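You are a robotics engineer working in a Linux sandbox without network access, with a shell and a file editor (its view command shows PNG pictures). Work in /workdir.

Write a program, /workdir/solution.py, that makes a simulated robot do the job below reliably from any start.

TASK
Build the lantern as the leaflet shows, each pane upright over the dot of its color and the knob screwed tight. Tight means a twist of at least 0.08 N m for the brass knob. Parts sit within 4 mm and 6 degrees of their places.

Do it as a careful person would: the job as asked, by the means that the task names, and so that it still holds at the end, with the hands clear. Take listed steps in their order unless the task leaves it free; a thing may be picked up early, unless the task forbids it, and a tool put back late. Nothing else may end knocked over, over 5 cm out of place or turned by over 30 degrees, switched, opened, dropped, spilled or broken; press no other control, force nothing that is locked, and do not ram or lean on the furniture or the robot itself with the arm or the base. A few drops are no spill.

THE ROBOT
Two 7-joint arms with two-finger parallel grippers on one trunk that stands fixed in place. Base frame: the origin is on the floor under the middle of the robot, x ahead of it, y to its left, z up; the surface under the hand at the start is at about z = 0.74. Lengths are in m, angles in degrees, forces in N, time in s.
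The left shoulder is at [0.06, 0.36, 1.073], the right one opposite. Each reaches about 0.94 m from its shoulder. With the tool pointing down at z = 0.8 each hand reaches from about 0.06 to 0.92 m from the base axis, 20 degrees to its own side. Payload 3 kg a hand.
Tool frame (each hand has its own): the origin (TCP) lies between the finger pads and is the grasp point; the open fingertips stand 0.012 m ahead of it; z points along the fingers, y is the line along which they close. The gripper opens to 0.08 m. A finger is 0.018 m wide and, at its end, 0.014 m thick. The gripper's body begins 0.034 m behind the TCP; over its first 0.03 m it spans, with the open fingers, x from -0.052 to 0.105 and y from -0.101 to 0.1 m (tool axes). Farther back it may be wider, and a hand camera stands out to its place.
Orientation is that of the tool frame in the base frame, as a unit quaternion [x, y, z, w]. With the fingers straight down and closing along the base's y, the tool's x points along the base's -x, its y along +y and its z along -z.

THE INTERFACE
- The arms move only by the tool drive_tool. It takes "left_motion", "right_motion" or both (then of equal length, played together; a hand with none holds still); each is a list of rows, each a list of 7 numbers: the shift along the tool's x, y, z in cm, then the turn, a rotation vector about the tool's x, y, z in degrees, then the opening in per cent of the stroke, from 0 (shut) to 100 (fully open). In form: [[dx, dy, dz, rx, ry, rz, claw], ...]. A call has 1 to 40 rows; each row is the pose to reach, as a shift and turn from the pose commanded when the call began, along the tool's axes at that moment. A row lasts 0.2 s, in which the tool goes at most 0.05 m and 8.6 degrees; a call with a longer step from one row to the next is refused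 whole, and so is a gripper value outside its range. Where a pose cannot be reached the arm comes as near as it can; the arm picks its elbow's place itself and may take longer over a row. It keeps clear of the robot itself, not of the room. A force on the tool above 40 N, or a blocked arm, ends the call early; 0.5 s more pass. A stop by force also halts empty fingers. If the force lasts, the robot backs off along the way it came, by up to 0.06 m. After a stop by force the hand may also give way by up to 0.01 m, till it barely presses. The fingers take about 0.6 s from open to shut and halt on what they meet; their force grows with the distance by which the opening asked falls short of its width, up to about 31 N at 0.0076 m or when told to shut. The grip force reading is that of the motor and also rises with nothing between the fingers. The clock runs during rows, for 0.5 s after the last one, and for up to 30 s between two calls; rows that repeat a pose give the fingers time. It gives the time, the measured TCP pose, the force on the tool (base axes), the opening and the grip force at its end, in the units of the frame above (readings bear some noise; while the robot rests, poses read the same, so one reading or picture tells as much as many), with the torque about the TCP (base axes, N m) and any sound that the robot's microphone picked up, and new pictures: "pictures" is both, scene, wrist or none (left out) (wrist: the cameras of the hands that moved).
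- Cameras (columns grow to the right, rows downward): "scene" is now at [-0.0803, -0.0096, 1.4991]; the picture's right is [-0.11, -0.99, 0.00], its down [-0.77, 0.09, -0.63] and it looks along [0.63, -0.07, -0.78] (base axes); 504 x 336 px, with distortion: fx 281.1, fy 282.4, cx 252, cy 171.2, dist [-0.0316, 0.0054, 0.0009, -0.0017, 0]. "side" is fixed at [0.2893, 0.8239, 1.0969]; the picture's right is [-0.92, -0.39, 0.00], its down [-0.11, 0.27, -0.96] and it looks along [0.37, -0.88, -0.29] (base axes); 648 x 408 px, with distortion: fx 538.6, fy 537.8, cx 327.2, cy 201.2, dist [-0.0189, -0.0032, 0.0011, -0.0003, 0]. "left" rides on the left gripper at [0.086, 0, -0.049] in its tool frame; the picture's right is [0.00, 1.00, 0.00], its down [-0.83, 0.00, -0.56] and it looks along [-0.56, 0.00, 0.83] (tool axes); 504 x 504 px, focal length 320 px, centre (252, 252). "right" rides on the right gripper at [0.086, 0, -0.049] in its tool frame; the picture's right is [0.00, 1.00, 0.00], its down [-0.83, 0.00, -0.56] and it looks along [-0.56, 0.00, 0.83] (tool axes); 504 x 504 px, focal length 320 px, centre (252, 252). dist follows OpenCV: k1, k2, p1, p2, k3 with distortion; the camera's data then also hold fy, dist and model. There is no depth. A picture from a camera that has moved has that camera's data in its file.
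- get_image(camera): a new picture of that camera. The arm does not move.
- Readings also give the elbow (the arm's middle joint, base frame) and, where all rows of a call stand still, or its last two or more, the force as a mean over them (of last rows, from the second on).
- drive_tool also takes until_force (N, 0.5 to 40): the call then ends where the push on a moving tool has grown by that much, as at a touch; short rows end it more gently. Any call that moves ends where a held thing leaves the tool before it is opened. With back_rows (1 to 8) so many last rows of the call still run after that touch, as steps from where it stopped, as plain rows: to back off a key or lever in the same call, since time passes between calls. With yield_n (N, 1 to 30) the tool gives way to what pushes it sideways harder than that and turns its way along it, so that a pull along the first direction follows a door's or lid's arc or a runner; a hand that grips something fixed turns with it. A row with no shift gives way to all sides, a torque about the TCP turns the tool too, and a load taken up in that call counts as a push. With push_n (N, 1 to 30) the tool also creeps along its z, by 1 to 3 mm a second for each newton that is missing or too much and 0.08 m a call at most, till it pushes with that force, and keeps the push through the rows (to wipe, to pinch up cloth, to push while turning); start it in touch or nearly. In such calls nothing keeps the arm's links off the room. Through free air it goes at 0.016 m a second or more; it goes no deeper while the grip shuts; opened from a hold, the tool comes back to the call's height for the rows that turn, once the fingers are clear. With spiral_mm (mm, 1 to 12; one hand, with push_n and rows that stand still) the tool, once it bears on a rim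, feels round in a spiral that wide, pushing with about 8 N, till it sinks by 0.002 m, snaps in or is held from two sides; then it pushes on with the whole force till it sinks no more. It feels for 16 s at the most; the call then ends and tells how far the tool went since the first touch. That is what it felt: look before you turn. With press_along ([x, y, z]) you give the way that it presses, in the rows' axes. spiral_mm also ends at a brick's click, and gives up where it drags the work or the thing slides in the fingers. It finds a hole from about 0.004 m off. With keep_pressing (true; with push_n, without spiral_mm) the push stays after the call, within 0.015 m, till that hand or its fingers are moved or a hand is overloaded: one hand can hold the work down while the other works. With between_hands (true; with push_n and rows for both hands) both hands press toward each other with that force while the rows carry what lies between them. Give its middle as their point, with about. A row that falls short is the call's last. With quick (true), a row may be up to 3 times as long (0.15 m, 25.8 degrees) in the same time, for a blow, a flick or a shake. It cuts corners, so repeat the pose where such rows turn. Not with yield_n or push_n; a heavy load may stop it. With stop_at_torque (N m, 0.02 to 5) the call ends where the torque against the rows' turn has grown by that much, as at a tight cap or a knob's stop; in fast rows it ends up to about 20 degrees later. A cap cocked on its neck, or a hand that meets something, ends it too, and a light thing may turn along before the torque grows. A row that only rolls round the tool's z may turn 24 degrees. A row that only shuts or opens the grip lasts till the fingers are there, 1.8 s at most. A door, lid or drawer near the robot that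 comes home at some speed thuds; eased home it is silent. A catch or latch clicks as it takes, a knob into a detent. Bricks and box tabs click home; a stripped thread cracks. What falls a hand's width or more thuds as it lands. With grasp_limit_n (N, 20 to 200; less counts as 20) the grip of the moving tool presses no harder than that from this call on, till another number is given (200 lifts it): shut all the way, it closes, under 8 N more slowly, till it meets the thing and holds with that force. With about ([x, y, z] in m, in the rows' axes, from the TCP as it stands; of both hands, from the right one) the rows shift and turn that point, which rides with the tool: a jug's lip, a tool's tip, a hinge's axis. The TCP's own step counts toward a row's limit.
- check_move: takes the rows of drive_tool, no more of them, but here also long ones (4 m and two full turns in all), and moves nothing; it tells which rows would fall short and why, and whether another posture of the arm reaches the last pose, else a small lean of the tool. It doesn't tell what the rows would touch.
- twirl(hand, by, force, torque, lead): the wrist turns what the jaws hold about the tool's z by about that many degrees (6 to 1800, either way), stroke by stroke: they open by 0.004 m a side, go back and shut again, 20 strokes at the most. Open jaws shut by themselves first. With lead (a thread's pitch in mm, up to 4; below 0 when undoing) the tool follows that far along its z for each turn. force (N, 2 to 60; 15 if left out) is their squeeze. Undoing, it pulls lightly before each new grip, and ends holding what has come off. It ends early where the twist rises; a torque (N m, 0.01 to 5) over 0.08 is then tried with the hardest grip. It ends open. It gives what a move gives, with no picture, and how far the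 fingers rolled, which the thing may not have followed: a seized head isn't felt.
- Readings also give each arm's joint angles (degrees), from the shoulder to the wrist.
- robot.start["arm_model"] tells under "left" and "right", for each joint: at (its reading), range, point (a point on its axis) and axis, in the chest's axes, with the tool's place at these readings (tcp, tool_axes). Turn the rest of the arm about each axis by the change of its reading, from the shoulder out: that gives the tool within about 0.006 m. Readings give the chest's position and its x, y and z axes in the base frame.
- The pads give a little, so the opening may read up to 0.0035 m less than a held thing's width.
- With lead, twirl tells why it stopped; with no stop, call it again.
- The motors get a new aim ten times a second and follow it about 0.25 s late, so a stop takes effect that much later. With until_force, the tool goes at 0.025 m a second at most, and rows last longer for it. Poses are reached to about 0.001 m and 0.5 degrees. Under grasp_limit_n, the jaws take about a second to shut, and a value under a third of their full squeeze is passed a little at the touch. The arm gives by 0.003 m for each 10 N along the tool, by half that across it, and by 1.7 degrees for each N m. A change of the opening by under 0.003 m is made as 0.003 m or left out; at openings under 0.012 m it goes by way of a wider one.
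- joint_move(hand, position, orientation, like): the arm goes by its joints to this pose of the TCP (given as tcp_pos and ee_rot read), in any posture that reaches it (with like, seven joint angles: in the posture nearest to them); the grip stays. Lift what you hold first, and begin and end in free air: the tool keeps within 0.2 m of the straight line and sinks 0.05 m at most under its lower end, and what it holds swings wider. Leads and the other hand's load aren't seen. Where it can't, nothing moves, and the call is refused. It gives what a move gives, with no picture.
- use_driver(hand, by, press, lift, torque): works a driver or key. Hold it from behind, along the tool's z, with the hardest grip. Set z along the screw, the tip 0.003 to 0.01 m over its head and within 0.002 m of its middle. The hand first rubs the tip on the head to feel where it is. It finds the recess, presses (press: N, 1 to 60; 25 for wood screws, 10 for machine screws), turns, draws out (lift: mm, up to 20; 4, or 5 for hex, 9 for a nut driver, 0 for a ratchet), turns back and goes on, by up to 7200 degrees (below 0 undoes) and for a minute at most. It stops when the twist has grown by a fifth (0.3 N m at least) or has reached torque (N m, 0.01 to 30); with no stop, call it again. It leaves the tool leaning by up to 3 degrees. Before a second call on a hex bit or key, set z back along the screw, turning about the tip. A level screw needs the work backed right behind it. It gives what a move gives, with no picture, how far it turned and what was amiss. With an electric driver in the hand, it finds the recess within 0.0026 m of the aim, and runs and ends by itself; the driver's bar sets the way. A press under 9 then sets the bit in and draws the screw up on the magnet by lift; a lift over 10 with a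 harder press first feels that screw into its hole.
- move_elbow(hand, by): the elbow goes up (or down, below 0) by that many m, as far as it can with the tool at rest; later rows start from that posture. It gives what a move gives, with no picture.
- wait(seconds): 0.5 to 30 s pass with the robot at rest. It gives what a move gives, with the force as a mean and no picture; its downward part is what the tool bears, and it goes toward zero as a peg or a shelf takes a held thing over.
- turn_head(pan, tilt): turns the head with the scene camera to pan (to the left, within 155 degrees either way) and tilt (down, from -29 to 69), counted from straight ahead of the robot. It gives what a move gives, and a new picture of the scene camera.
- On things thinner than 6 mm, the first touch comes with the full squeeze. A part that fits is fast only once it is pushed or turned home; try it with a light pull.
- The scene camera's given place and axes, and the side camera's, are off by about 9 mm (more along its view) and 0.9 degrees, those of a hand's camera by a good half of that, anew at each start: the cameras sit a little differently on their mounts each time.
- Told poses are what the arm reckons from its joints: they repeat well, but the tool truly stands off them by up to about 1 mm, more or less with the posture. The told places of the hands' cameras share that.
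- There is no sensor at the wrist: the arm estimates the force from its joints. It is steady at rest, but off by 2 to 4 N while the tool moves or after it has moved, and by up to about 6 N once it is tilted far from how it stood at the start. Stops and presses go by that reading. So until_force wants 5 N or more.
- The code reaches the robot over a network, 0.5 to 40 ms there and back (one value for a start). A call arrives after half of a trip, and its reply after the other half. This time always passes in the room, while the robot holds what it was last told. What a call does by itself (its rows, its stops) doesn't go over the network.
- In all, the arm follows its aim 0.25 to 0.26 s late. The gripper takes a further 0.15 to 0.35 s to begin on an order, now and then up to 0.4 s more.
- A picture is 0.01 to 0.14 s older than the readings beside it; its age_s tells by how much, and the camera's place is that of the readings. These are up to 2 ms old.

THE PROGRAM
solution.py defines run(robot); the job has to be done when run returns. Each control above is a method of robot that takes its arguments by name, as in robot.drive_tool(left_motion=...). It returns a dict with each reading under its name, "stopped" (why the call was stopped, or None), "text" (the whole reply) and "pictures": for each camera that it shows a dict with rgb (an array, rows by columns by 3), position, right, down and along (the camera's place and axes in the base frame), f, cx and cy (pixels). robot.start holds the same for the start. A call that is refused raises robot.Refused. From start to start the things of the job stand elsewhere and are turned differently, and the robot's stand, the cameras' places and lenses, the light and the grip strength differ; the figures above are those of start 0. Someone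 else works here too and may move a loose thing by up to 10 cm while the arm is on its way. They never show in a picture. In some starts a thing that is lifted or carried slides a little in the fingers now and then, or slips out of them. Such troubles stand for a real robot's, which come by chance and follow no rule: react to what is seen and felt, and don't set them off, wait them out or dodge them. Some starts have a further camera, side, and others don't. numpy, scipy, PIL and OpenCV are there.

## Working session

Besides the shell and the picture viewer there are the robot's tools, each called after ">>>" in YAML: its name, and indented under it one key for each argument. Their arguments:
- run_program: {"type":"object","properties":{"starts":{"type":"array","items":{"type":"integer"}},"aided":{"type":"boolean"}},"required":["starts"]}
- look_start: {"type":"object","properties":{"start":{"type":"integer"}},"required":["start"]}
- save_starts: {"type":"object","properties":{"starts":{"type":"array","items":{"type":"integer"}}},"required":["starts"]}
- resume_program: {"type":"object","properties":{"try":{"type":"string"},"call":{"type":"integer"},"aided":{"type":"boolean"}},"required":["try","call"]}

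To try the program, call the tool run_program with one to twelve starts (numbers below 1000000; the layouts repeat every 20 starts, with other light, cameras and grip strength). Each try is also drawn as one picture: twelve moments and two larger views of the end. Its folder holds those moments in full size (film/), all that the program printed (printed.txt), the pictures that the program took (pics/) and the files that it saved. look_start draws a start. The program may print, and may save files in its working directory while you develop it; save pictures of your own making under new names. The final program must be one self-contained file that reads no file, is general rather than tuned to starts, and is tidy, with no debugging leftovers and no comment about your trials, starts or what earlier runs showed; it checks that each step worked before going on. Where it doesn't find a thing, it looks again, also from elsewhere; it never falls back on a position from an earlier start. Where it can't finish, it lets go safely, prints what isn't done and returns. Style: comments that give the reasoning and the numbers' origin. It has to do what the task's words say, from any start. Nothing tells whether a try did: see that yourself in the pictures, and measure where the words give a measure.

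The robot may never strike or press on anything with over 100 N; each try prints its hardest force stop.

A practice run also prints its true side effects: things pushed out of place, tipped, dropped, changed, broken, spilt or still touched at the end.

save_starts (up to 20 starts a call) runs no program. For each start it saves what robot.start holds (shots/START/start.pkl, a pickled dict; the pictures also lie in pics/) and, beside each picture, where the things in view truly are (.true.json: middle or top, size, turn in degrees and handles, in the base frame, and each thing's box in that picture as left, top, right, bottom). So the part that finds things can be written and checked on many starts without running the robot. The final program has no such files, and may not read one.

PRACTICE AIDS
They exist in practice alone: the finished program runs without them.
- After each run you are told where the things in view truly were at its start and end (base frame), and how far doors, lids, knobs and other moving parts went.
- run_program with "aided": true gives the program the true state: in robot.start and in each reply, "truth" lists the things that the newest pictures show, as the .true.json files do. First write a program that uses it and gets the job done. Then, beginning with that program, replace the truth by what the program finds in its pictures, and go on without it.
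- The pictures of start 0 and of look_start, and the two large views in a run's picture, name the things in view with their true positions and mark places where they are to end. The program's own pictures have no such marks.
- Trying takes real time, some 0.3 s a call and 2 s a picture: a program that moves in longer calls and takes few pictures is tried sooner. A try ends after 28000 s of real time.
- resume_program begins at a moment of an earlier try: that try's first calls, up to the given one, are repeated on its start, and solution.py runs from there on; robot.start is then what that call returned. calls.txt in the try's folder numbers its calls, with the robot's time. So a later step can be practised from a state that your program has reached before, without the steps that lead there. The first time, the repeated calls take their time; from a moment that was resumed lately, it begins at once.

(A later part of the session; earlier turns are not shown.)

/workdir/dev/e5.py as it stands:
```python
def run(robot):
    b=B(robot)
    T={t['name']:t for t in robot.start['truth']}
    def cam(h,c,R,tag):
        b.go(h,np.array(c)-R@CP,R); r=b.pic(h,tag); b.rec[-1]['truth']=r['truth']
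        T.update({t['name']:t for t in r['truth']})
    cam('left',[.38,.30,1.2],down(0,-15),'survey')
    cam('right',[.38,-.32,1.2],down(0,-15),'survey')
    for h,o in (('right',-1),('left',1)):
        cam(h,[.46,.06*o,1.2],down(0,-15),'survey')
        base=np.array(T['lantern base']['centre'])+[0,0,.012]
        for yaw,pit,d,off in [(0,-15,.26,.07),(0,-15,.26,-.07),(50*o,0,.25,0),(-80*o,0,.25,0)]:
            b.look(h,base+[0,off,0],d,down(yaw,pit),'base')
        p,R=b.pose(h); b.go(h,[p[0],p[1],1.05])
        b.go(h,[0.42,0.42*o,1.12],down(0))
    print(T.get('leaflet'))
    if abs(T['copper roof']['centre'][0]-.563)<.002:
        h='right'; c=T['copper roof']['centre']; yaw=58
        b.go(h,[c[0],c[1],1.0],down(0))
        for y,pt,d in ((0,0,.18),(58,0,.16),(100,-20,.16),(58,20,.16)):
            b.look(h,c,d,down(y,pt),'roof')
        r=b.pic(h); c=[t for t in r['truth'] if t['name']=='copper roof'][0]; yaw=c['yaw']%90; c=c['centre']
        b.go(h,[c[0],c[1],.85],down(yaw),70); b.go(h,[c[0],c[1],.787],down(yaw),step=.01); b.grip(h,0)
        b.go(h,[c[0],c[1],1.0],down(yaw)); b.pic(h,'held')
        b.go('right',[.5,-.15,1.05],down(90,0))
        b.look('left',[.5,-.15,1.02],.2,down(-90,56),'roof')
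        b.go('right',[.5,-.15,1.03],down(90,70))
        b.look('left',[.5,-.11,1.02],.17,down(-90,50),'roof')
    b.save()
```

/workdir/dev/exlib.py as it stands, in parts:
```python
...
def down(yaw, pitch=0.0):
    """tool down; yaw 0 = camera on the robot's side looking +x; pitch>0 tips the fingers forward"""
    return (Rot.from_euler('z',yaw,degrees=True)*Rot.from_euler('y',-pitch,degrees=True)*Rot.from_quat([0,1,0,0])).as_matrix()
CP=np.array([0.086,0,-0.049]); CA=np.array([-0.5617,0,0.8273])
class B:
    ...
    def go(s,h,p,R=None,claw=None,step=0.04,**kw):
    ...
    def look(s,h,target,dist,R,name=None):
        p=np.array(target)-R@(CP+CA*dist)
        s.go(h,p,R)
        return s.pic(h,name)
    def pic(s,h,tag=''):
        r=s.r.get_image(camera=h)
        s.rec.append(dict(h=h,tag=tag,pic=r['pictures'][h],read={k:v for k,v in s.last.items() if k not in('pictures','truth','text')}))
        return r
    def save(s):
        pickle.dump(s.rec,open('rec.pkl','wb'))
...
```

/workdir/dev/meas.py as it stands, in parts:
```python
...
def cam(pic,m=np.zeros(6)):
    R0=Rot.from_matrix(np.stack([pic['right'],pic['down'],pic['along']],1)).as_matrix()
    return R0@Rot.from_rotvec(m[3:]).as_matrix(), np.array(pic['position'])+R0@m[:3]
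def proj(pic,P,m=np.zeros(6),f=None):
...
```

View /tmp/a.png

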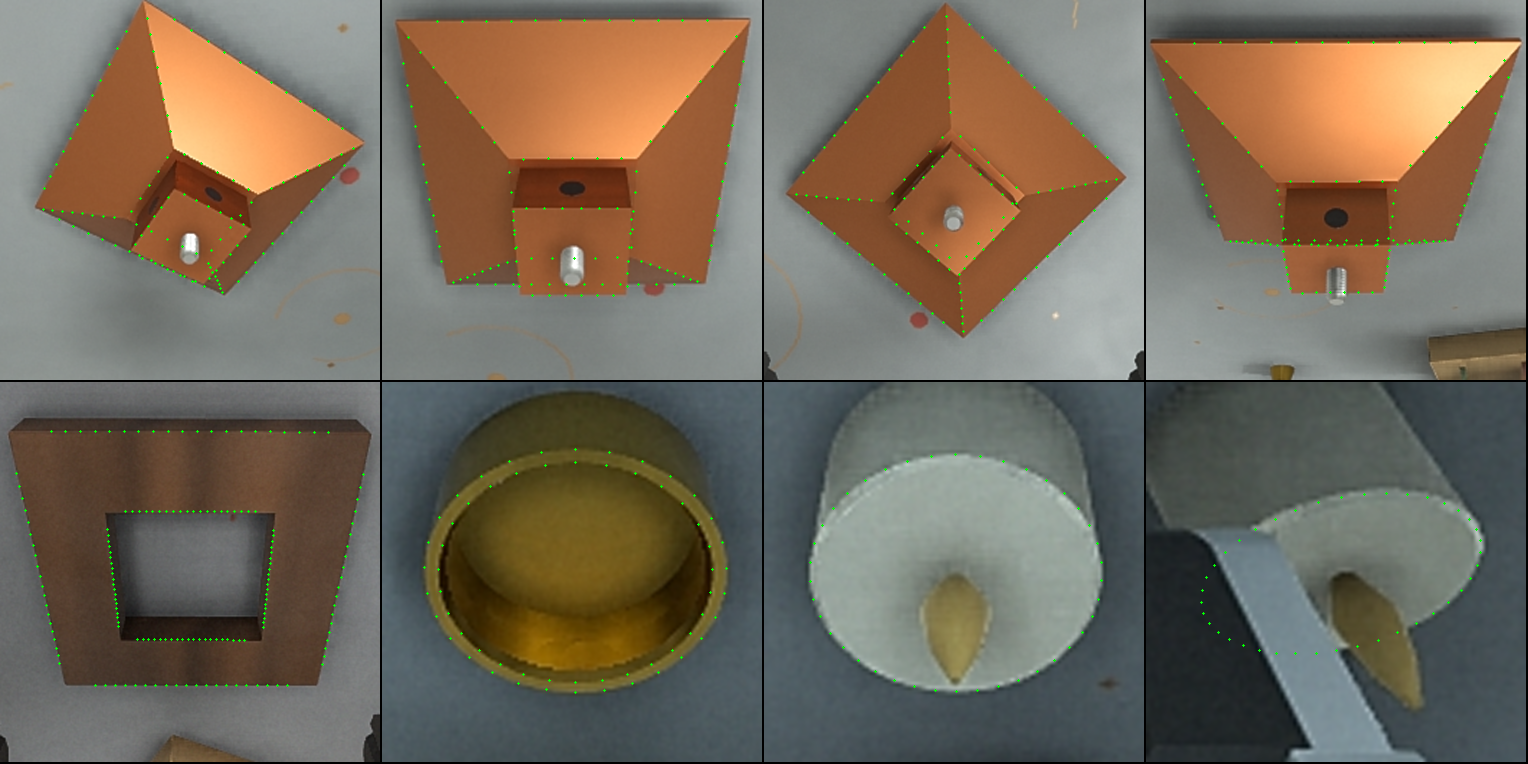

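```bash
cd /workdir; cat > dev/s1_geometry.py <<'E'
import itertools

import cv2
import numpy as np
from scipy.spatial import ConvexHull
from scipy.spatial.transform import Rotation

MM = 0.001
DEG = np.pi / 180
TABLE = 0.74                        # height of the table top, from the task


# ----------------------------------------------------------------------------------------------
# Poses are 4 x 4 matrices; a yaw is in degrees about the vertical.
# ----------------------------------------------------------------------------------------------

def nudge(x=0.0, y=0.0, z=0.0, rx=0.0, ry=0.0, rz=0.0):
    """The pose with this shift (m) and this rotation vector (rad)."""
    pose = np.eye(4)
    pose[:3, :3] = Rotation.from_rotvec([rx, ry, rz]).as_matrix()
    pose[:3, 3] = x, y, z
    return pose


def upright(x=0.0, y=0.0, z=0.0, yaw=0.0):
    return nudge(x, y, z, rz=yaw * DEG)


def inverse(pose):
    return np.linalg.inv(pose)


def between(a, b):
    """The six numbers of the nudge, in a's axes, that leads from a to b."""
    step = inverse(a) @ b
    return np.r_[step[:3, 3], Rotation.from_matrix(step[:3, :3]).as_rotvec()]


def apply(pose, points):
    return np.asarray(points, float) @ pose[:3, :3].T + pose[:3, 3]


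def yaw_of(pose):
    return np.arctan2(pose[1, 0], pose[0, 0]) / DEG


def wrap(angle, period=360.0):
    return (angle + period / 2) % period - period / 2


def unit(v):
    return v / (np.linalg.norm(v, axis=-1, keepdims=True) + 1e-12)


# ----------------------------------------------------------------------------------------------
# Models of the parts. Sizes are in mm, measured from calibrated close-ups; the origin of each
# lies in the middle of its underside.
# ----------------------------------------------------------------------------------------------

UP = np.array([0.0, 0.0, 1.0])


def square(z, hx, hy=None, x=0.0, y=0.0):
    hy = hx if hy is None else hy
    return np.array([[x + hx, y - hy, z], [x + hx, y + hy, z], [x - hx, y + hy, z], [x - hx, y - hy, z]])


def circle(z, r, x=0.0, y=0.0, n=36):
    a = np.arange(n) * 2 * np.pi / n
    return np.stack([x + r * np.cos(a), y + r * np.sin(a), np.full(n, z)], 1)


class Shape:
    """What a camera can see of a part: points along its edges, points on its skin, and the convex
    solids that hide whatever lies behind them."""

    def __init__(self, colour, spacing):
        self.colour, self.spacing = colour, spacing
        self.edges = np.zeros((0, 13))      # point, direction, the two faces' normals, is a crease
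        self.skin = np.zeros((0, 6))        # point, normal
        self.solids = []                    # planes (normal, offset) of each convex solid
        self.corners = np.zeros((0, 3))

    def line(self, a, b, normal, other=None, crease=True):
        a, b = np.asarray(a, float), np.asarray(b, float)
        n = max(1, int(np.linalg.norm(b - a) / self.spacing))
        points = (a + (b - a) * ((np.arange(n) + 0.5) / n)[:, None]) * MM
        rest = np.r_[unit(b - a), normal, normal if other is None else other, crease]
        self.edges = np.vstack([self.edges, np.hstack([points, np.tile(rest, (n, 1))])])

    def mark(self, ring, normal=UP):
        """A closed outline on a face: a hole's rim or a painted dot."""
        for a, b in zip(ring, np.roll(ring, -1, 0)):
            self.line(a, b, normal)

    def solid(self, *rings):
        points = np.vstack(rings) * MM
        self.solids.append(np.unique(ConvexHull(points).equations.round(6), axis=0))
        self.corners = np.vstack([self.corners, points])

    def patch(self, quad, normal):
        a, b, c, d = quad
        steps = [(np.arange(n) + 0.5) / n for n in
                 (max(1, int(np.linalg.norm(p - a) / (3 * self.spacing))) for p in (b, d))]
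        points = [(a + (b - a) * s) * (1 - t) + (d + (c - d) * s) * t for s in steps[0] for t in steps[1]]
        self.skin = np.vstack([self.skin, np.hstack([np.array(points) * MM, np.tile(normal, (len(points), 1))])])

    def loft(self, *rings, top=True):
        """A convex solid through these level rings, from the bottom up. The sides of a round one
        show an edge only where they turn away from the camera."""
        self.solid(*rings)
        n = len(rings[0])
        sides = [unit(np.cross(np.roll(lo, -1, 0) - lo, hi - lo)) for lo, hi in zip(rings, rings[1:])]
        faces = [np.tile(-UP, (n, 1))] + sides + [np.tile(UP, (n, 1))]
        for k, ring in enumerate(rings):
            for i in range(n):
                j = (i + 1) % n
                if faces[k][i] @ faces[k + 1][i] < 0.999:
                    self.line(ring[i], ring[j], faces[k][i], faces[k + 1][i])
                if k < len(sides):
                    self.line(ring[i], rings[k + 1][i], sides[k][i - 1], sides[k][i], crease=n == 4)
                    self.patch([ring[i], ring[j], rings[k + 1][j], rings[k + 1][i]], sides[k][i])
        if top:
            self.patch(rings[-1][::n // 4], UP)
        return self


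SOCKET = 46.3           # the posts' sockets, from the base's middle along each of its axes
DOT = 60.0              # the coloured dots, likewise
BASE_TOP, POST_TOP, PANE_TOP, FRAME_TOP = 24.0, 125.0, 98.0, 18.0
SIDES = np.array([[1, 0], [0, 1], [-1, 0], [0, -1]])


def base_shape():
    shape = Shape("dark wood", 3.0).loft(square(0, 68), square(BASE_TOP, 68))
    shape.mark(circle(BASE_TOP, 23.4))
    for x, y in SIDES:
        shape.mark(square(BASE_TOP, 9.2, x=SOCKET * (x - y), y=SOCKET * (x + y)))
        shape.mark(circle(BASE_TOP, 5.5, DOT * x, DOT * y, n=16))
    return shape


def frame_shape():
    shape = Shape("dark wood", 3.0)
    outer, inner = square(0, 64), square(0, 33)
    lid = FRAME_TOP * UP
    for i, out in enumerate(np.c_[SIDES, np.zeros(4)]):
        j, before = (i + 1) % 4, np.cross(out, UP)
        rail = np.array([outer[i], outer[j], inner[j], inner[i]])
        shape.solid(rail, rail + lid)
        shape.patch(rail + lid, UP)
        shape.line(outer[i], outer[i] + lid, out, before)
        for ring, normal in ((outer, out), (inner, -out)):
            shape.line(ring[i], ring[j], normal, -UP)
            shape.line(ring[i] + lid, ring[j] + lid, normal, UP)
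    return shape


def post_shape():
    """Chamfered at both ends; grooves 4.2 wide and 5 deep run down its +x and +y faces."""
    shape = Shape("light wood", 2.0).loft(square(0, 7), square(3, 9), square(122, 9), square(POST_TOP, 7))
    for out, across in ((np.eye(3)[0], np.eye(3)[1]), (np.eye(3)[1], np.eye(3)[0])):
        floor = 4 * out + POST_TOP * UP
        shape.line(floor - 2.1 * across, floor + 2.1 * across, UP)
        for lip in (2.1 * across, -2.1 * across):
            shape.line(9 * out + lip + 3 * UP, 9 * out + lip + 122 * UP, out)
            shape.line(floor + lip, floor + lip + 3 * out, UP)
    return shape


def pane_shape(colour):
    """It spans its x axis; the two lower corners are clipped."""
    return Shape(colour, 1.5).loft(square(0, 38.5, 1.5), square(4, 41, 1.5), square(PANE_TOP, 41, 1.5))


def roof_shape():
    """A chamfered spigot that drops into the frame, the pyramid, the chimney and the stud."""
    shape = Shape("copper", 2.5).loft(square(8, 50), square(10, 50), square(33, 18), top=False)
    shape.loft(square(33, 15), square(52.5, 15))
    shape.solid(square(0, 30), square(8, 32.5))
    shape.solid(circle(52.5, 3, n=8), circle(62, 3, n=8))
    return shape


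def cup_shape():
    shape = Shape("brass", 2.0).loft(circle(0, 21.5), circle(2, 23), circle(20, 23))
    shape.mark(circle(20, 21))
    return shape


def light_shape():
    shape = Shape("white", 2.0).loft(circle(0, 19), circle(27.5, 19))
    shape.solid(circle(27.5, 2, n=8), circle(34, 4.5, n=8), circle(46, 1, n=8))
    return shape


def knob_shape():
    shape = Shape("brass", 2.0).loft(circle(0, 9.5), circle(11, 7.2), top=False)
    return shape.loft(circle(11, 9), circle(15.5, 13), circle(26, 13), circle(30, 8), circle(31, 3))


def finger_shape(width):
    """Both fingers in the tool's axes, a millimetre too large, so that their outline is never
    taken for an edge of a part."""
    shape, gap = Shape(None, 3.0), width / MM / 2 + 0.3
    for side in (1, -1):
        shape.solid(square(13, 10, 7.6, y=side * (gap + 7.6)), square(-45, 13, 17, y=side * (gap + 17)))
    return shape


class Thing:
    def __init__(self, name, shape, pose=None):
        self.name, self.shape, self.pose = name, shape, pose

    @property
    def at(self):
        return self.pose[:3, 3]
E
cat > dev/s2_vision.py <<'E'


# ----------------------------------------------------------------------------------------------
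# Seeing: a model is laid over a picture and moved till its edges lie on the picture's edges.
# ----------------------------------------------------------------------------------------------

# Where the robot believes a hand's camera to be, in the tool's axes (from the task).
CAMERA = nudge(0.0855, 0, -0.049) @ nudge(ry=-34.17 * DEG) @ nudge(rz=90 * DEG)


def sample(image, uv):
    """The image's values at the pixel places uv (any shape, the last axis column and row)."""
    flat = np.asarray(uv, np.float32).reshape(-1, 2)
    rows = np.pad(flat, ((0, 1024 - len(flat) % 1024), (0, 0))).reshape(-1, 1024, 2)
    values = cv2.remap(image, rows, None, cv2.INTER_LINEAR).reshape(-1, *image.shape[2:])
    return values[:len(flat)].reshape(*uv.shape[:-1], *image.shape[2:])


class View:
    """A picture of a hand's camera. mount is that hand's correction of the told camera pose; it is
    shared, so a later calibration also improves the pictures taken before it."""

    def __init__(self, picture, mount, width):
        self.told = np.eye(4)
        axes = np.stack([picture["right"], picture["down"], picture["along"]], 1)
        self.told[:3, :3] = Rotation.from_matrix(axes).as_matrix()
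        self.told[:3, 3] = picture["position"]
        self.tool = self.told @ inverse(CAMERA)
        self.mount = mount
        self.f, self.centre = picture["f"], np.array([picture["cx"], picture["cy"]]) - 0.5
        self.rgb = np.asarray(picture["rgb"], np.float32)
        self.size = np.array(self.rgb.shape[1::-1])
        self.fingers = Thing("fingers", finger_shape(width), self.tool)
        self.cache = {}

    @property
    def pose(self):
        return self.told @ self.mount

    def project(self, points):
        local = (points - self.pose[:3, 3]) @ self.pose[:3, :3]
        return local[..., :2] / np.maximum(local[..., 2:], 1e-3) * self.f + self.centre

    def inside(self, uv, margin=4):
        return ((uv > margin) & (uv < self.size - 1 - margin)).all(-1)

    def sees(self, points, things):
        """Which points lie in the picture with no thing and no finger in front of them."""
        seen = self.inside(self.project(points))
        for thing in [self.fingers, *things]:
            index = np.flatnonzero(seen)
            back = inverse(thing.pose)
            start, eye = apply(back, points[index]), apply(back, self.pose[:3, 3])
            for planes in thing.shape.solids:
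                # Clip each line of sight to the solid, shrunk so that it does not hide its own skin.
                near = start @ planes[:, :3].T + planes[:, 3] + 0.15 * MM
                far = eye @ planes[:, :3].T + planes[:, 3] + 0.15 * MM
                cut = near / np.where(near == far, 1e-12, near - far)
                enter = np.where(near > 0, np.where(far > 0, 2.0, cut), 0.0).max(1)
                leave = np.where((near <= 0) & (far > 0), cut, 1.0).min(1)
                seen[index[enter < leave]] = False
        return seen

    def edges_of(self, thing, others):
        """The points and directions of the thing's edges that this camera can see."""
        edges, turn = thing.shape.edges, thing.pose[:3, :3]
        sight = unit(apply(inverse(thing.pose), self.pose[:3, 3]) - edges[:, :3])
        first, second = (sight * edges[:, 6:9]).sum(1) > 0.03, (sight * edges[:, 9:12]).sum(1) > 0.03
        edges = edges[np.where(edges[:, 12] > 0, first | second, first != second)]
        points = apply(thing.pose, edges[:, :3])
        seen = self.sees(points, [thing] + [t for t in others if t is not thing])
        return points[seen], edges[seen, 3:6] @ turn.T

    def skin_of(self, thing, others):
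        points, normals = apply(thing.pose, thing.shape.skin[:, :3]), thing.shape.skin[:, 3:] @ thing.pose[:3, :3].T
        points = points[(unit(self.pose[:3, 3] - points) * normals).sum(1) > 0.15]
        return points[self.sees(points, [thing] + [t for t in others if t is not thing])]

    def across(self, points, directions):
        """The edge points' pixels, and the unit vectors across the edges there."""
        uv = self.project(points)
        along = unit(self.project(points + directions * MM) - uv)
        return uv, np.stack([-along[..., 1], along[..., 0]], -1)

    def slopes(self):
        """The colour gradients in units of this picture's own grain. The square root evens out
        the contrast between dark and bright parts."""
        if "slopes" not in self.cache:
            image = cv2.GaussianBlur(np.sqrt(self.rgb + 10), (0, 0), 0.5)
            gx, gy = cv2.Scharr(image, -1, 1, 0), cv2.Scharr(image, -1, 0, 1)
            grain = max(np.median(np.linalg.norm(gx, axis=2)), 1.5)
            self.cache["slopes"] = gx / grain, gy / grain
        return self.cache["slopes"]

    def nearest_edges(self, uv, normals, reach):
        """For each point, how far across (pixels) the best edge within reach lies, and its strength
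        between 0 and 1."""
        steps = np.arange(-reach - 1, reach + 1.01, 0.5)
        line = uv[:, None] + steps[:, None] * normals[:, None]
        along = np.stack([normals[:, 1], -normals[:, 0]], 1)[:, None]
        gx, gy = (sum(sample(g, line + k * along) for k in (-1, 0, 1)) / 3 for g in self.slopes())
        slope = np.linalg.norm(gx * normals[:, None, :1] + gy * normals[:, None, 1:], axis=2)
        before, here, after = slope[:, :-4], slope[:, 2:-2], slope[:, 4:]
        peak = (here >= slope[:, 1:-3]) & (here > slope[:, 3:-1])
        strength = peak * here ** 2 / (here ** 2 + 4.0 ** 2)
        best = np.argmax(strength * here ** 0.25 * np.exp(-0.5 * (steps[2:-2] / reach) ** 2), 1)
        before, here, after, strength = (a[np.arange(len(uv)), best] for a in (before, here, after, strength))
        shift = 0.5 * (before - after) / np.minimum(before - 2 * here + after, -1e-6)
        return steps[2:-2][best] + np.clip(shift, -0.6, 0.6), strength

    def edge_field(self, blur):
        """Per pixel, the edge direction as a double-angle vector whose length saturates at 1."""
        if blur not in self.cache:
            gx, gy = self.slopes()
            xx, yy, xy = (gx * gx).sum(2), (gy * gy).sum(2), (gx * gy).sum(2)
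            field = np.dstack([xx - yy, 2 * xy]) / (xx + yy + 5.0 ** 2)[..., None]
            self.cache[blur] = cv2.GaussianBlur(field, (0, 0), blur)
        return self.cache[blur]


def move_together(things, change):
    for thing in things:
        thing.pose = change @ thing.pose


def fit(things, views, scene, spread, reaches=(3, 2, 1.5), about=None, calibrate=False):
    """Move the things as one body till their edges lie on those in the views (Gauss-Newton with
    robust weights). spread is how far each of the six freedoms of the pose `about` (the first
    thing's) may be off; 0 holds it. With calibrate the views' shared camera mount is found too.
    Gives the share of the visible edges that were found within a pixel."""
    origin = things[0].pose.copy() if about is None else about
    body = origin
    # A camera sits about 5 mm and half a degree off its told pose (from the task).
    spread = np.r_[spread, np.repeat([8 * MM, 1.0 * DEG], 3) * calibrate]
    free = spread > 0
    found = 0.0
    for reach in reaches:
        matches = []
        for view in views:
            points, directions = (np.vstack(a) for a in zip(*(view.edges_of(t, scene) for t in things)))
            if len(points):
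                uv, normals = view.across(points, directions)
                offset, strength = view.nearest_edges(uv, normals, reach)
                matches.append((view, apply(inverse(body), points), normals, uv + offset[:, None] * normals, strength))
        if not matches:
            return 0.0
        for _ in range(4):
            rows, misses = [], []
            for view, local, normals, target, _ in matches:
                points, camera = apply(body, local), view.pose
                seen = apply(inverse(camera), points)
                misses.append(((target - view.project(points)) * normals).sum(1))
                by_camera = np.c_[normals, -(normals * seen[:, :2]).sum(1) / seen[:, 2]] * view.f / seen[:, 2:]
                by_body = by_camera @ camera[:3, :3].T @ body[:3, :3]
                rows.append(np.hstack([by_body, np.cross(local, by_body), -by_camera, -np.cross(seen, by_camera)]))
            rows, miss = np.vstack(rows)[:, free] * spread[free], np.concatenate(misses)
            strength = np.concatenate([m[4] for m in matches])
            weight = strength / (1 + (miss / (0.3 * reach)) ** 2) ** 2
            gone = np.r_[between(origin, body), between(np.eye(4), views[0].mount)][free] / spread[free]
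            step = np.zeros(12)
            step[free] = spread[free] * np.linalg.solve(rows.T * weight @ rows + np.eye(free.sum()),
                                                        rows.T @ (weight * miss) - gone)
            moved = body @ nudge(*step[:6])
            move_together(things, moved @ inverse(body))
            body = moved
            views[0].mount[:] = views[0].mount @ nudge(*step[6:])
        found = float(np.mean((np.abs(miss) < 1.0) & (strength > 0.3)))
    return found


def search(things, views, scene, changes, blur, about=None):
    """Try all these changes (rows of six, in the axes of `about`) and keep the one under which the
    things' edges meet the most edges in the views. Gives that score."""
    origin = things[0].pose.copy() if about is None else about
    changes = np.asarray(changes, float)
    turns = origin[:3, :3] @ Rotation.from_rotvec(changes[:, 3:]).as_matrix()
    places = apply(origin, changes[:, :3])
    total, count = np.zeros(len(changes)), 0
    for view in views:
        points, directions = (np.vstack(a) for a in zip(*(view.edges_of(t, scene) for t in things)))
        if len(points) < 10:
            continue
        keep = np.linspace(0, len(points) - 1, min(len(points), 160)).astype(int)
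        local, heading = apply(inverse(origin), points[keep]), directions[keep] @ origin[:3, :3]
        uv, normals = view.across(local @ turns.transpose(0, 2, 1) + places[:, None], heading @ turns.transpose(0, 2, 1))
        field = sample(view.edge_field(blur), uv)
        nx, ny = normals[..., 0], normals[..., 1]
        total += (field[..., 0] * (nx * nx - ny * ny) + field[..., 1] * 2 * nx * ny).mean(1) * len(points)
        count += len(points)
    if not count:
        return 0.0
    move_together(things, origin @ nudge(*changes[np.argmax(total)]) @ inverse(origin))
    return total.max() / count


def grid(**ranges):
    """All changes with each named freedom (x, y, z, rx, ry, rz) within (half range, step)."""
    axes = [np.arange(-round(ranges[k][0] / ranges[k][1]), round(ranges[k][0] / ranges[k][1]) + 1) * ranges[k][1]
            if k in ranges else [0.0] for k in ("x", "y", "z", "rx", "ry", "rz")]
    return np.array(list(itertools.product(*axes)))
E
cat > dev/tools.py <<'E'
"""offline helpers on top of the program's own modules"""
import pickle, glob, sys, os, time
for f in sorted(glob.glob('/workdir/dev/s[0-9]_*.py')): exec(compile(open(f).read(),f,'exec'))
np.set_printoptions(suppress=True,precision=2,linewidth=170)
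def overlay(view,things,scene=(),size=380,crop=True,pad=12,extra=None):
    im=view.rgb[...,::-1].astype(np.uint8); uv=np.vstack([view.project(view.edges_of(t,list(scene))[0]) for t in things]+[np.zeros((0,2))])
    if extra is not None: uv=np.vstack([uv,extra])
    x0=y0=0; w=504
    if crop and len(uv):
        lo,hi=uv.min(0)-pad,uv.max(0)+pad; w=int(min(504,(hi-lo).max())); x0,y0=np.clip((lo+hi)/2-w/2,0,504-w).astype(int)
    s=size/w; o=cv2.resize(im[y0:y0+w,x0:x0+w],(size,size),interpolation=cv2.INTER_CUBIC)
    for u in (uv-[x0,y0]+.5)*s-.5:
        x,y=int(round(u[0])),int(round(u[1]))
        if 0<=x<size and 0<=y<size: o[y,x]=(0,255,0) if s<2.5 else o[y,x]; s>=2.5 and cv2.circle(o,(x,y),1,(0,255,0),-1)
    return o
def sheet(ims,cols=4,out='/tmp/a.png'):
    ims=ims+[ims[0]*0]*(-len(ims)%cols)
    cv2.imwrite(out,np.vstack([np.hstack(ims[i:i+cols]) for i in range(0,len(ims),cols)]))
def label(im,t):
    cv2.putText(im,str(t),(3,14),0,0.5,(0,255,255),1); return im
E
cat > /tmp/c.py <<'E'
exec(open('/workdir/dev/tools.py').read())
print(CAMERA)
ims=[]
for s in (1,2,3,5,7,10,13,17):
    rec=pickle.load(open(f'runs/006_start{s}/rec.pkl','rb'))
    T={t['name']:t for r in rec if 'truth' in r for t in r['truth']}; b=T['lantern base']
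    for h in ('right','left'):
        t0=time.time()
        mount=np.eye(4)
        V=[View(r['pic'],mount,.08) for r in rec if r['h']==h and r['tag']=='base']
        base=Thing('base',base_shape(),upright(*b['centre'][:2],TABLE,b['yaw']))
        # each view alone first
        P=[]
        for v in V:
            t=Thing('b',base.shape,base.pose.copy())
            search([t],[v],[],grid(x=(16*MM,2*MM),y=(16*MM,2*MM),z=(8*MM,4*MM)),2.0)
            q=fit([t],[v],[],[.01,.01,.01,.02,.02,.02],(4,3,2,1.5)); P.append((t.pose,q))
        from scipy.optimize import least_squares
        C=base.shape.corners[4:]
        def res(x):
            return np.r_[np.concatenate([((v.project(apply(p,C))-v.project(apply(v.told@inverse(v.told@nudge(*x[3:]))@upright(x[0],x[1],TABLE,x[2]),C)))).ravel() for v,(p,q) in zip(V,P)]),x[3:]/np.repeat([.008,.017],3)]
        x=least_squares(res,[*base.at[:2],b['yaw'],0,0,0,0,0,0],x_scale='jac').x
        mount[:]=nudge(*x[3:]); base.pose=upright(x[0],x[1],TABLE,x[2])
        q=fit([base],V,[],[.01,.01,0,0,0,.02],(2,1.5,1.5),calibrate=True)
        m=between(np.eye(4),mount)
        D=[]
        for v in V:
            t=Thing('b',base.shape,base.pose.copy()); fit([t],[v],[],[.01,.01,.01,0,0,.02],(2,1.5)); D.append(between(base.pose,t.pose)[[0,1,2,5]]*[1e3,1e3,1e3,1/DEG])
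        print(s,h[0],'%.2f'%q,np.array([p[1] for p in P]),(base.at[:2]-b['centre'][:2])*1000,'%.2f'%wrap(yaw_of(base.pose)-b['yaw']),m[:3]*1000,m[3:]/DEG,'rms',np.sqrt((np.array(D)**2).mean(0)),'%.1fs'%(time.time()-t0))
        pickle.dump(mount,open(f'/tmp/mount_{s}_{h}.pkl','wb'))
        if s in(1,10): 
            fs=V[2].fingers.shape.corners
            ims+=[overlay(V[0],[base]),overlay(V[2],[base],crop=False,extra=V[2].project(apply(V[2].tool,np.vstack([fs[:4],fs[8:12],(fs[:4]+fs[4:8])/2,(fs[8:12]+fs[12:])/2,(3*fs[:4]+fs[4:8])/4,(3*fs[8:12]+fs[12:])/4]))))]
sheet(ims)
E
python3 /tmp/c.py
```

```text
[[ 0.   -0.83 -0.56  0.09]
 [ 1.    0.    0.    0.  ]
 [ 0.   -0.56  0.83 -0.05]
 [ 0.    0.    0.    1.  ]]
1 r 0.83 [0.89 0.91 0.88 0.98] [1.   1.15] -0.51 [ 2.14 -0.41  0.62] [ 0.81 -0.46  0.51] rms [0.32 0.19 0.66 0.12] 0.4s
1 l 0.76 [0.93 0.9  0.92 0.98] [1.03 0.49] -0.21 [ 1.27 -0.44 -1.43] [-0.03 -0.02  0.11] rms [0.41 0.32 0.9  0.21] 0.3s
2 r 0.95 [0.99 0.98 0.93 0.95] [ 1.03 -0.91] -0.25 [-2.5  -2.53 10.16] [-0.14  0.41  0.36] rms [0.26 0.25 0.54 0.06] 0.3s
2 l 0.89 [0.97 0.97 0.95 0.87] [ 0.52 -1.13] -0.03 [  0.6   -5.4  -18.03] [-0.14  0.37 -0.3 ] rms [0.2  0.6  0.66 0.09] 0.3s
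3 r 0.95 [0.93 0.95 0.93 0.91] [ 0.4  -1.01] -0.23 [-3.07 -9.51 -2.16] [-0.3   0.07  0.41] rms [0.2  0.34 0.41 0.05] 0.3s
3 l 0.95 [0.95 0.97 0.91 0.98] [-0.53 -2.27] -0.44 [ 2.11 -6.48 -1.01] [-0.4   0.39 -0.18] rms [0.1  0.29 0.32 0.06] 0.3s
5 r 0.93 [0.96 0.97 0.91 0.98] [ 1.35 -0.87] 0.21 [  2.41  -0.07 -10.  ] [ 0.32  0.34 -0.31] rms [0.38 0.19 0.91 0.04] 0.3s
5 l 0.88 [0.93 0.95 0.92 0.93] [ 0.36 -1.26] 0.32 [ 0.31 -0.52  2.42] [ 0.39  0.3  -0.9 ] rms [0.47 0.26 0.74 0.05] 0.3s
7 r 0.77 [0.91 0.95 0.89 0.98] [ 0.89 -0.83] -0.47 [0.43 5.75 6.24] [ 0.76 -0.07  0.47] rms [0.23 0.58 1.4  0.08] 0.3s
7 l 0.69 [0.92 0.9  0.9  0.95] [ 0.31 -0.94] -0.81 [ 0.15  1.88 -0.04] [ 0.36 -0.1   1.48] rms [0.3  0.82 1.26 0.07] 0.3s
10 r 0.90 [0.92 0.9  0.87 0.95] [ 1.06 -0.3 ] 0.27 [-1.44 -6.05 -0.87] [-0.29 -0.25 -0.56] rms [0.26 0.16 0.41 0.08] 0.3s
10 l 0.90 [0.93 0.92 0.89 0.95] [ 1.3  -0.92] -0.06 [-5.9   0.38  6.56] [-0.68  0.53 -0.3 ] rms [0.43 0.17 0.47 0.12] 0.3s
13 r 0.90 [0.89 0.96 0.86 0.98] [-1.54 -0.27] -0.49 [ 3.59 -5.19  2.92] [0.03 0.35 0.44] rms [0.19 0.28 0.54 0.07] 0.3s
13 l 0.88 [0.9  0.91 0.94 0.97] [-1.6   0.41] -0.54 [ 8.75 -3.95  4.83] [-0.27 -0.1   0.75] rms [0.32 0.47 1.04 0.07] 0.3s
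17 r 0.89 [0.88 0.88 0.89 0.95] [0.41 1.11] -0.63 [3.99 0.9  8.21] [-0.58  0.35  0.17] rms [0.19 0.21 0.56 0.05] 0.3s
17 l 0.92 [0.98 0.92 0.96 0.95] [0.87 1.33] -0.23 [ 6.22  0.79 -9.39] [-0.36 -0.4  -0.17] rms [0.4  0.32 0.75 0.07] 0.3s
```

View /tmp/a.png

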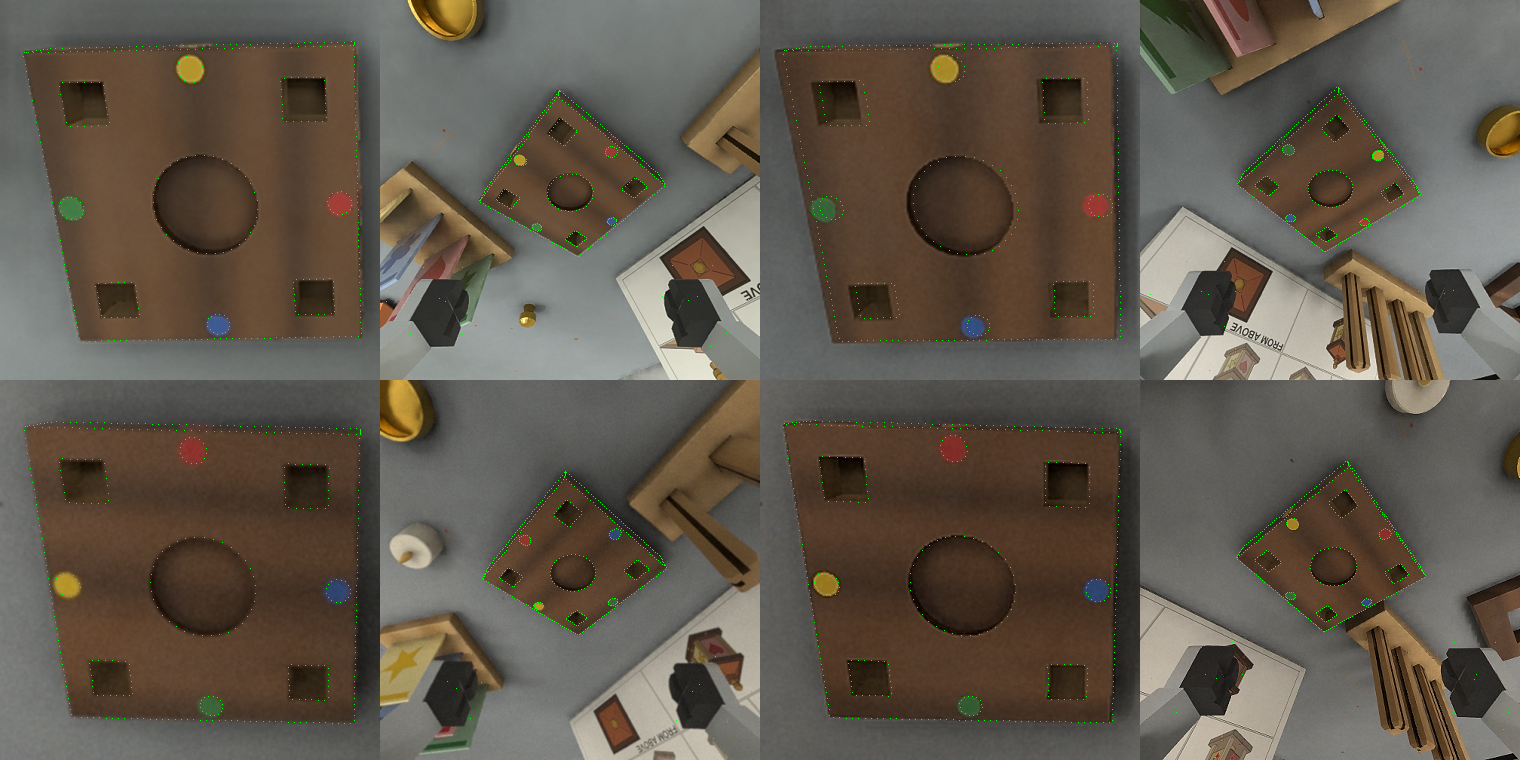

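```bash
cd /workdir; cat > dev/e6.py <<'E'
def run(robot):
    b=B(robot)
    T={t['name']:t for t in robot.start['truth']}
    def cam(h,c,R,tag):
        b.go(h,np.array(c)-R@CP,R)
    cam('left',[.38,.30,1.2],down(0,-15),'survey')
    cam('right',[.38,-.32,1.2],down(0,-15),'survey')
    for h,o in (('right',-1),('left',1)):
        cam(h,[.46,.06*o,1.2],down(0,-15),'survey')
        base=np.array(T['lantern base']['centre'])+[0,0,.012]
        for yaw,pit,d,off in [(0,-15,.26,.07),(0,-15,.26,-.07),(50*o,0,.25,0),(-80*o,0,.25,0),(0,0,.17,0)]:
            b.look(h,base+[0,off,0],d,down(yaw,pit),'base0')
            b.last=robot.wait(seconds=.5); b.pic(h,'base1')
            b.last=robot.wait(seconds=1.5); b.pic(h,'base2')
        p,R=b.pose(h); b.go(h,[p[0],p[1],1.05])
        b.go(h,[0.42,0.42*o,1.12],down(0))
    b.rec[0]['truth']=robot.start['truth']
    b.save()
E
cat dev/exlib.py dev/e6.py > solution.py
```

```text
(no output)
```

>>> run_program:
  starts: [1]
  aided: true

```text
start 1: the program ran to its end; ended at 70 s after 68 calls; force stops 0; side effects: none; picture: runs/007_start1/film.png
truly, at the start (base frame, m): lantern base middle [0.633, 0.012, 0.752], turned -179.0 degrees; brass cup middle [0.467, 0.077, 0.75], turned 97.0 degrees; battery tea light middle [0.456, -0.269, 0.763], turned -160.0 degrees; grooved post middle [0.686, 0.297, 0.807], turned -81.0 degrees; grooved post middle [0.694, 0.248, 0.807], turned -171.0 degrees; grooved post middle [0.702, 0.198, 0.807], turned -81.0 degrees; grooved post middle [0.709, 0.149, 0.807], turned -171.0 degrees; red heart pane middle [0.572, -0.154, 0.794], turned -106.0 degrees; yellow star pane middle [0.495, -0.132, 0.794], turned -106.0 degrees; green fir pane middle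 [0.611, -0.165, 0.794], turned -106.0 degrees; blue flower pane middle [0.534, -0.143, 0.794], turned -106.0 degrees; top frame middle [0.544, 0.387, 0.749], turned -64.0 degrees; copper roof middle [0.563, -0.415, 0.771], turned 148.0 degrees; brass knob middle [0.74, -0.222, 0.755], turned 60.0 degrees; post block middle [0.698, 0.223, 0.75], turned -81.0 degrees; pane block middle [0.553, -0.148, 0.749], turned -106.0 degrees
truly, at the end (base frame, m): lantern base middle [0.633, 0.012, 0.752], turned -179.0 degrees; brass cup middle [0.467, 0.077, 0.75], turned 97.0 degrees; battery tea light middle [0.456, -0.269, 0.763], turned -160.0 degrees; grooved post middle [0.686, 0.297, 0.807], turned -81.0 degrees; grooved post middle [0.694, 0.248, 0.807], turned -171.0 degrees; grooved post middle [0.702, 0.198, 0.807], turned -81.0 degrees; grooved post middle [0.709, 0.149, 0.807], turned -171.0 degrees; red heart pane middle [0.572, -0.154, 0.794], turned -106.0 degrees; yellow star pane middle [0.495, -0.132, 0.794], turned -106.0 degrees; green fir pane middle [0.611, -0.165, 0.794], turned -106.0 degrees; blue flower pane middle [0.534, -0.143, 0.794], turned -106.0 degrees; top frame middle [0.544, 0.387, 0.749], turned -64.0 degrees; copper roof middle [0.563, -0.415, 0.771], turned 148.0 degrees; brass knob middle [0.74, -0.222, 0.755], turned 60.0 degrees
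```

```bash
cd /workdir; cat > /tmp/c.py <<'E'
exec(open('/workdir/dev/tools.py').read())
rec=pickle.load(open(sorted(glob.glob('runs/*_start1/rec.pkl'))[-1],'rb'))
b=[t for t in rec[0]['truth'] if t['name']=='lantern base'][0]
for h in ('right','left'):
    mount=pickle.load(open(f'/tmp/mount_1_{h}.pkl','rb'))
    R=[r for r in rec if r['h']==h]; V=[View(r['pic'],mount,.08) for r in R]
    base=Thing('base',base_shape(),upright(*b['centre'][:2],TABLE,b['yaw']))
    q=fit([base],V[2::3],[],[.01,.01,0,0,0,.02],(5,3,2,1.5,1.5),calibrate=True); m=between(np.eye(4),mount)
    print(h,q,(base.at[:2]-b['centre'][:2])*1000,m[:3]*1000,m[3:]/DEG)
    for k,(r,v) in enumerate(zip(R,V)):
        t=Thing('b',base.shape,base.pose.copy()); q=fit([t],[v],[],[.01,.01,.01,0,0,.02],(5,3,2,1.5))
        print(r['tag'],'%.2f'%q,between(base.pose,t.pose)[[0,1,2,5]]*[1e3,1e3,1e3,1/DEG],'told-final',between(V[k//3*3+2].tool,v.tool)*np.repeat([1e3,1/DEG],3),r['pic']['age_s'])
E
python3 /tmp/c.py
```

```text
right 0.9226988382484361 [0.49 1.37] [ 2.28 -1.24  1.11] [ 0.63 -0.38  0.06]
base0 0.92 [-1.1   0.38  0.1  -0.1 ] told-final [-0.36  0.1   0.08  0.09  0.06  0.01] 0.085
base1 0.93 [-0.62  0.86 -1.23 -0.06] told-final [-0.  0. -0. -0. -0. -0.] 0.071
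base2 0.93 [-0.67  0.89 -1.26 -0.07] told-final [-0.  0.  0.  0.  0.  0.] 0.079
base0 0.92 [ 0.16 -1.01 -1.84  0.1 ] told-final [ 0.21  0.1   0.79 -0.14  0.   -0.05] 0.097
base1 0.91 [-0.44 -0.71 -0.96  0.05] told-final [-0. -0. -0.  0. -0.  0.] 0.073
base2 0.91 [-0.41 -0.6  -0.86  0.06] told-final [ 0.  0. -0.  0.  0.  0.] 0.091
base0 0.93 [-0.7   0.95 -1.37  0.09] told-final [-0.4   0.09  0.23  0.06 -0.11  0.26] 0.076
base1 0.92 [-0.5   0.43 -1.22 -0.01] told-final [ 0.    0.01  0.   -0.01  0.   -0.  ] 0.085
base2 0.92 [-0.49  0.45 -1.19 -0.01] told-final [ 0. -0.  0.  0.  0.  0.] 0.069
base0 0.98 [-0.09 -0.2  -0.55 -0.06] told-final [-0.44  0.35 -0.14 -0.03 -0.03 -0.23] 0.075
base1 0.98 [-0.03 -0.2  -0.41  0.02] told-final [-0.    0.01 -0.    0.   -0.   -0.01] 0.094
base2 0.98 [-0.06 -0.24 -0.43  0.01] told-final [-0.  0.  0.  0.  0. -0.] 0.079
base0 0.91 [-0.01  0.22 -0.27  0.04] told-final [-0.3   0.27 -0.01  0.   -0.   -0.12] 0.086
base1 0.93 [ 0.01 -0.06 -0.14 -0.  ] told-final [0.   0.1  0.11 0.   0.   0.  ] 0.072
base2 0.92 [ 0.05  0.02 -0.06 -0.  ] told-final [ 0.  0.  0. -0. -0. -0.] 0.09
left 0.9369973190348525 [1.15 0.28] [-0.27 -1.33 -1.15] [-0.32  0.34  0.17]
base0 0.92 [-0.53  0.9   0.91 -0.07] told-final [-0.12  0.34 -0.48  0.05  0.05  0.01] 0.074
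base1 0.96 [ 0.05  0.15 -0.05 -0.04] told-final [-0.  0. -0.  0. -0. -0.] 0.093
base2 0.95 [ 0.02  0.15 -0.09 -0.03] told-final [-0.  0.  0.  0.  0. -0.] 0.068
base0 0.89 [-0.16 -1.15 -0.72  0.09] told-final [-0.22 -0.17  0.04 -0.16  0.   -0.07] 0.076
base1 0.93 [-0.37 -0.69 -0.7   0.15] told-final [ 0.02 -0.01 -0.1   0.01 -0.01  0.  ] 0.095
base2 0.92 [-0.36 -0.72 -0.75  0.14] told-final [-0.  0.  0.  0.  0.  0.] 0.093
base0 0.90 [-0.41 -0.66 -0.69  0.01] told-final [-1.03  0.7  -0.1   0.07 -0.07 -0.13] 0.068
base1 0.90 [-0.41 -0.35 -0.82  0.02] told-final [-0.  -0.   0.1 -0.  -0.   0. ] 0.077
base2 0.90 [-0.4  -0.33 -0.71  0.01] told-final [-0. -0.  0.  0.  0. -0.] 0.095
base0 0.99 [ 0.04  0.31 -0.35  0.1 ] told-final [ 0.21  0.13 -0.03  0.   -0.02  0.21] 0.078
base1 0.98 [-0.24  0.37 -0.51  0.05] told-final [-0.02  0.1  -0.   -0.    0.    0.  ] 0.087
base2 0.98 [-0.14  0.33 -0.45  0.03] told-final [ 0.  0.  0. -0.  0.  0.] 0.072
base0 0.95 [ 0.08 -0.64  0.1  -0.06] told-final [ 0.23  0.18  0.24 -0.03  0.03 -0.24] 0.089
base1 0.96 [-0.05 -0.07 -0.08 -0.  ] told-final [-0.1   0.1   0.    0.   -0.   -0.01] 0.065
base2 0.95 [ 0.01  0.01 -0.04 -0.01] told-final [ 0.  0.  0.  0.  0. -0.] 0.083
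```

```bash
cd /workdir; cat > /tmp/c.py <<'E'
exec(open('/workdir/dev/tools.py').read())
for s in (1,2,3,5,7,10,13,17):
    rec=pickle.load(open(f'runs/006_start{s}/rec.pkl','rb'))
    T={t['name']:t for r in rec if 'truth' in r for t in r['truth']}; b=T['lantern base']
    for h in ('right','left'):
        mount=pickle.load(open(f'/tmp/mount_{s}_{h}.pkl','rb'))
        V=[View(r['pic'],mount,.08) for r in rec if r['h']==h and r['tag'] in('base','survey')]
        base=Thing('base',base_shape(),upright(*b['centre'][:2],TABLE,b['yaw']))
        out=[]
        for v in V[1:]:
            t=Thing('b',base.shape,base.pose.copy()); q=fit([t],[v],[],[.01,.01,.01,.02,.02,.02],(5,3,2,1.5),about=base.pose@nudge(z=.024))
            d=between(base.pose@nudge(z=.024),t.pose@nudge(z=.024)); dw=base.pose[:3,:3]@d[:3]
            los=unit(base.at-v.pose[:3,3]); tilt=base.pose[:3,:3]@d[3:]
            out.append('%5.1f (%5.2f %5.2f)'%(dw@los*1000,*(v.pose[:3,:3].T@tilt/DEG)[:2]))
        print(s,h[0],' '.join(out))
E
python3 /tmp/c.py
```

```text
1 r   0.7 ( 0.14  0.19)  -0.6 (-0.05  0.16)   0.6 ( 0.16 -0.11)  -0.1 ( 0.43 -0.00)   0.5 ( 0.40 -0.19)
1 l   1.2 (-0.03 -0.69)  -0.8 (-0.01 -0.75)   1.6 ( 0.28 -0.38)   1.6 ( 0.23 -0.56)  -0.2 ( 0.33 -0.39)
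2 r   1.4 ( 0.27 -0.23)   0.9 (-0.07  0.01)   0.7 (-0.11 -0.33)   0.7 (-0.19 -0.09)   0.6 ( 0.01 -0.21)
2 l   2.0 (-0.50  0.03)   1.3 (-0.11  0.51)   0.3 (-0.04  0.02)   0.3 (-0.20  0.35)   2.3 (-0.29  0.30)
3 r   1.7 (-0.17 -0.02)   0.7 ( 0.11  0.04)  -0.1 (-0.16 -0.56)   1.2 (-0.25 -0.37)   0.7 (-0.21  0.11)
3 l   0.3 (-0.28  0.10)   0.4 (-0.06 -0.18)  -0.1 (-0.30 -0.79)  -0.7 (-0.02 -0.36)   1.6 (-0.31 -0.16)
5 r   2.0 (-0.21  0.26)   0.6 (-0.20  0.58)   0.1 ( 0.08  0.18)   0.6 ( 0.11  0.48)   1.5 ( 0.13  0.17)
5 l   2.0 (-0.02  0.51)  -0.3 (-0.07  0.69)  -0.2 ( 0.17  0.06)   1.2 ( 0.11  0.19)   0.4 ( 0.04  0.18)
7 r   2.7 ( 0.28 -0.33)  -0.2 ( 0.18 -0.31)   1.2 (-0.04 -0.94)   2.4 ( 0.36 -0.00)   1.6 ( 0.30 -0.12)
7 l   4.1 ( 0.23 -0.05)  -0.3 (-0.01 -0.08)   0.9 ( 0.79  0.22)   2.0 ( 0.35  0.36)   0.8 ( 0.71  0.38)
10 r   3.3 ( 0.06  0.25)   0.8 (-0.09  0.26)   0.7 (-0.30  0.21)   1.4 (-0.10  0.10)   0.4 (-0.39  0.16)
10 l   2.7 (-0.35  0.00)   1.4 (-0.31  0.23)   1.2 (-0.33  0.21)   1.1 (-0.23  0.27)   0.9 (-0.10  0.44)
13 r   0.4 (-0.02  0.03)   0.1 (-0.22 -0.15)   0.1 (-0.08 -0.12)   0.6 (-0.16 -0.11)   0.3 (-0.08 -0.07)
13 l   1.8 ( 0.04 -0.41)  -0.3 (-0.18  0.08)   1.2 (-0.16 -0.09)   0.9 ( 0.12 -0.16)   1.1 ( 0.03 -0.17)
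17 r   2.4 (-0.16  0.11)   0.2 ( 0.09  0.05)   0.0 (-0.40 -0.55)   0.6 ( 0.08 -0.10)   0.4 ( 0.00 -0.19)
17 l   2.8 (-0.11  0.07)   1.1 (-0.07  0.05)   1.1 (-0.36 -0.40)   1.6 (-0.21 -0.23)   1.0 ( 0.05  0.14)
```

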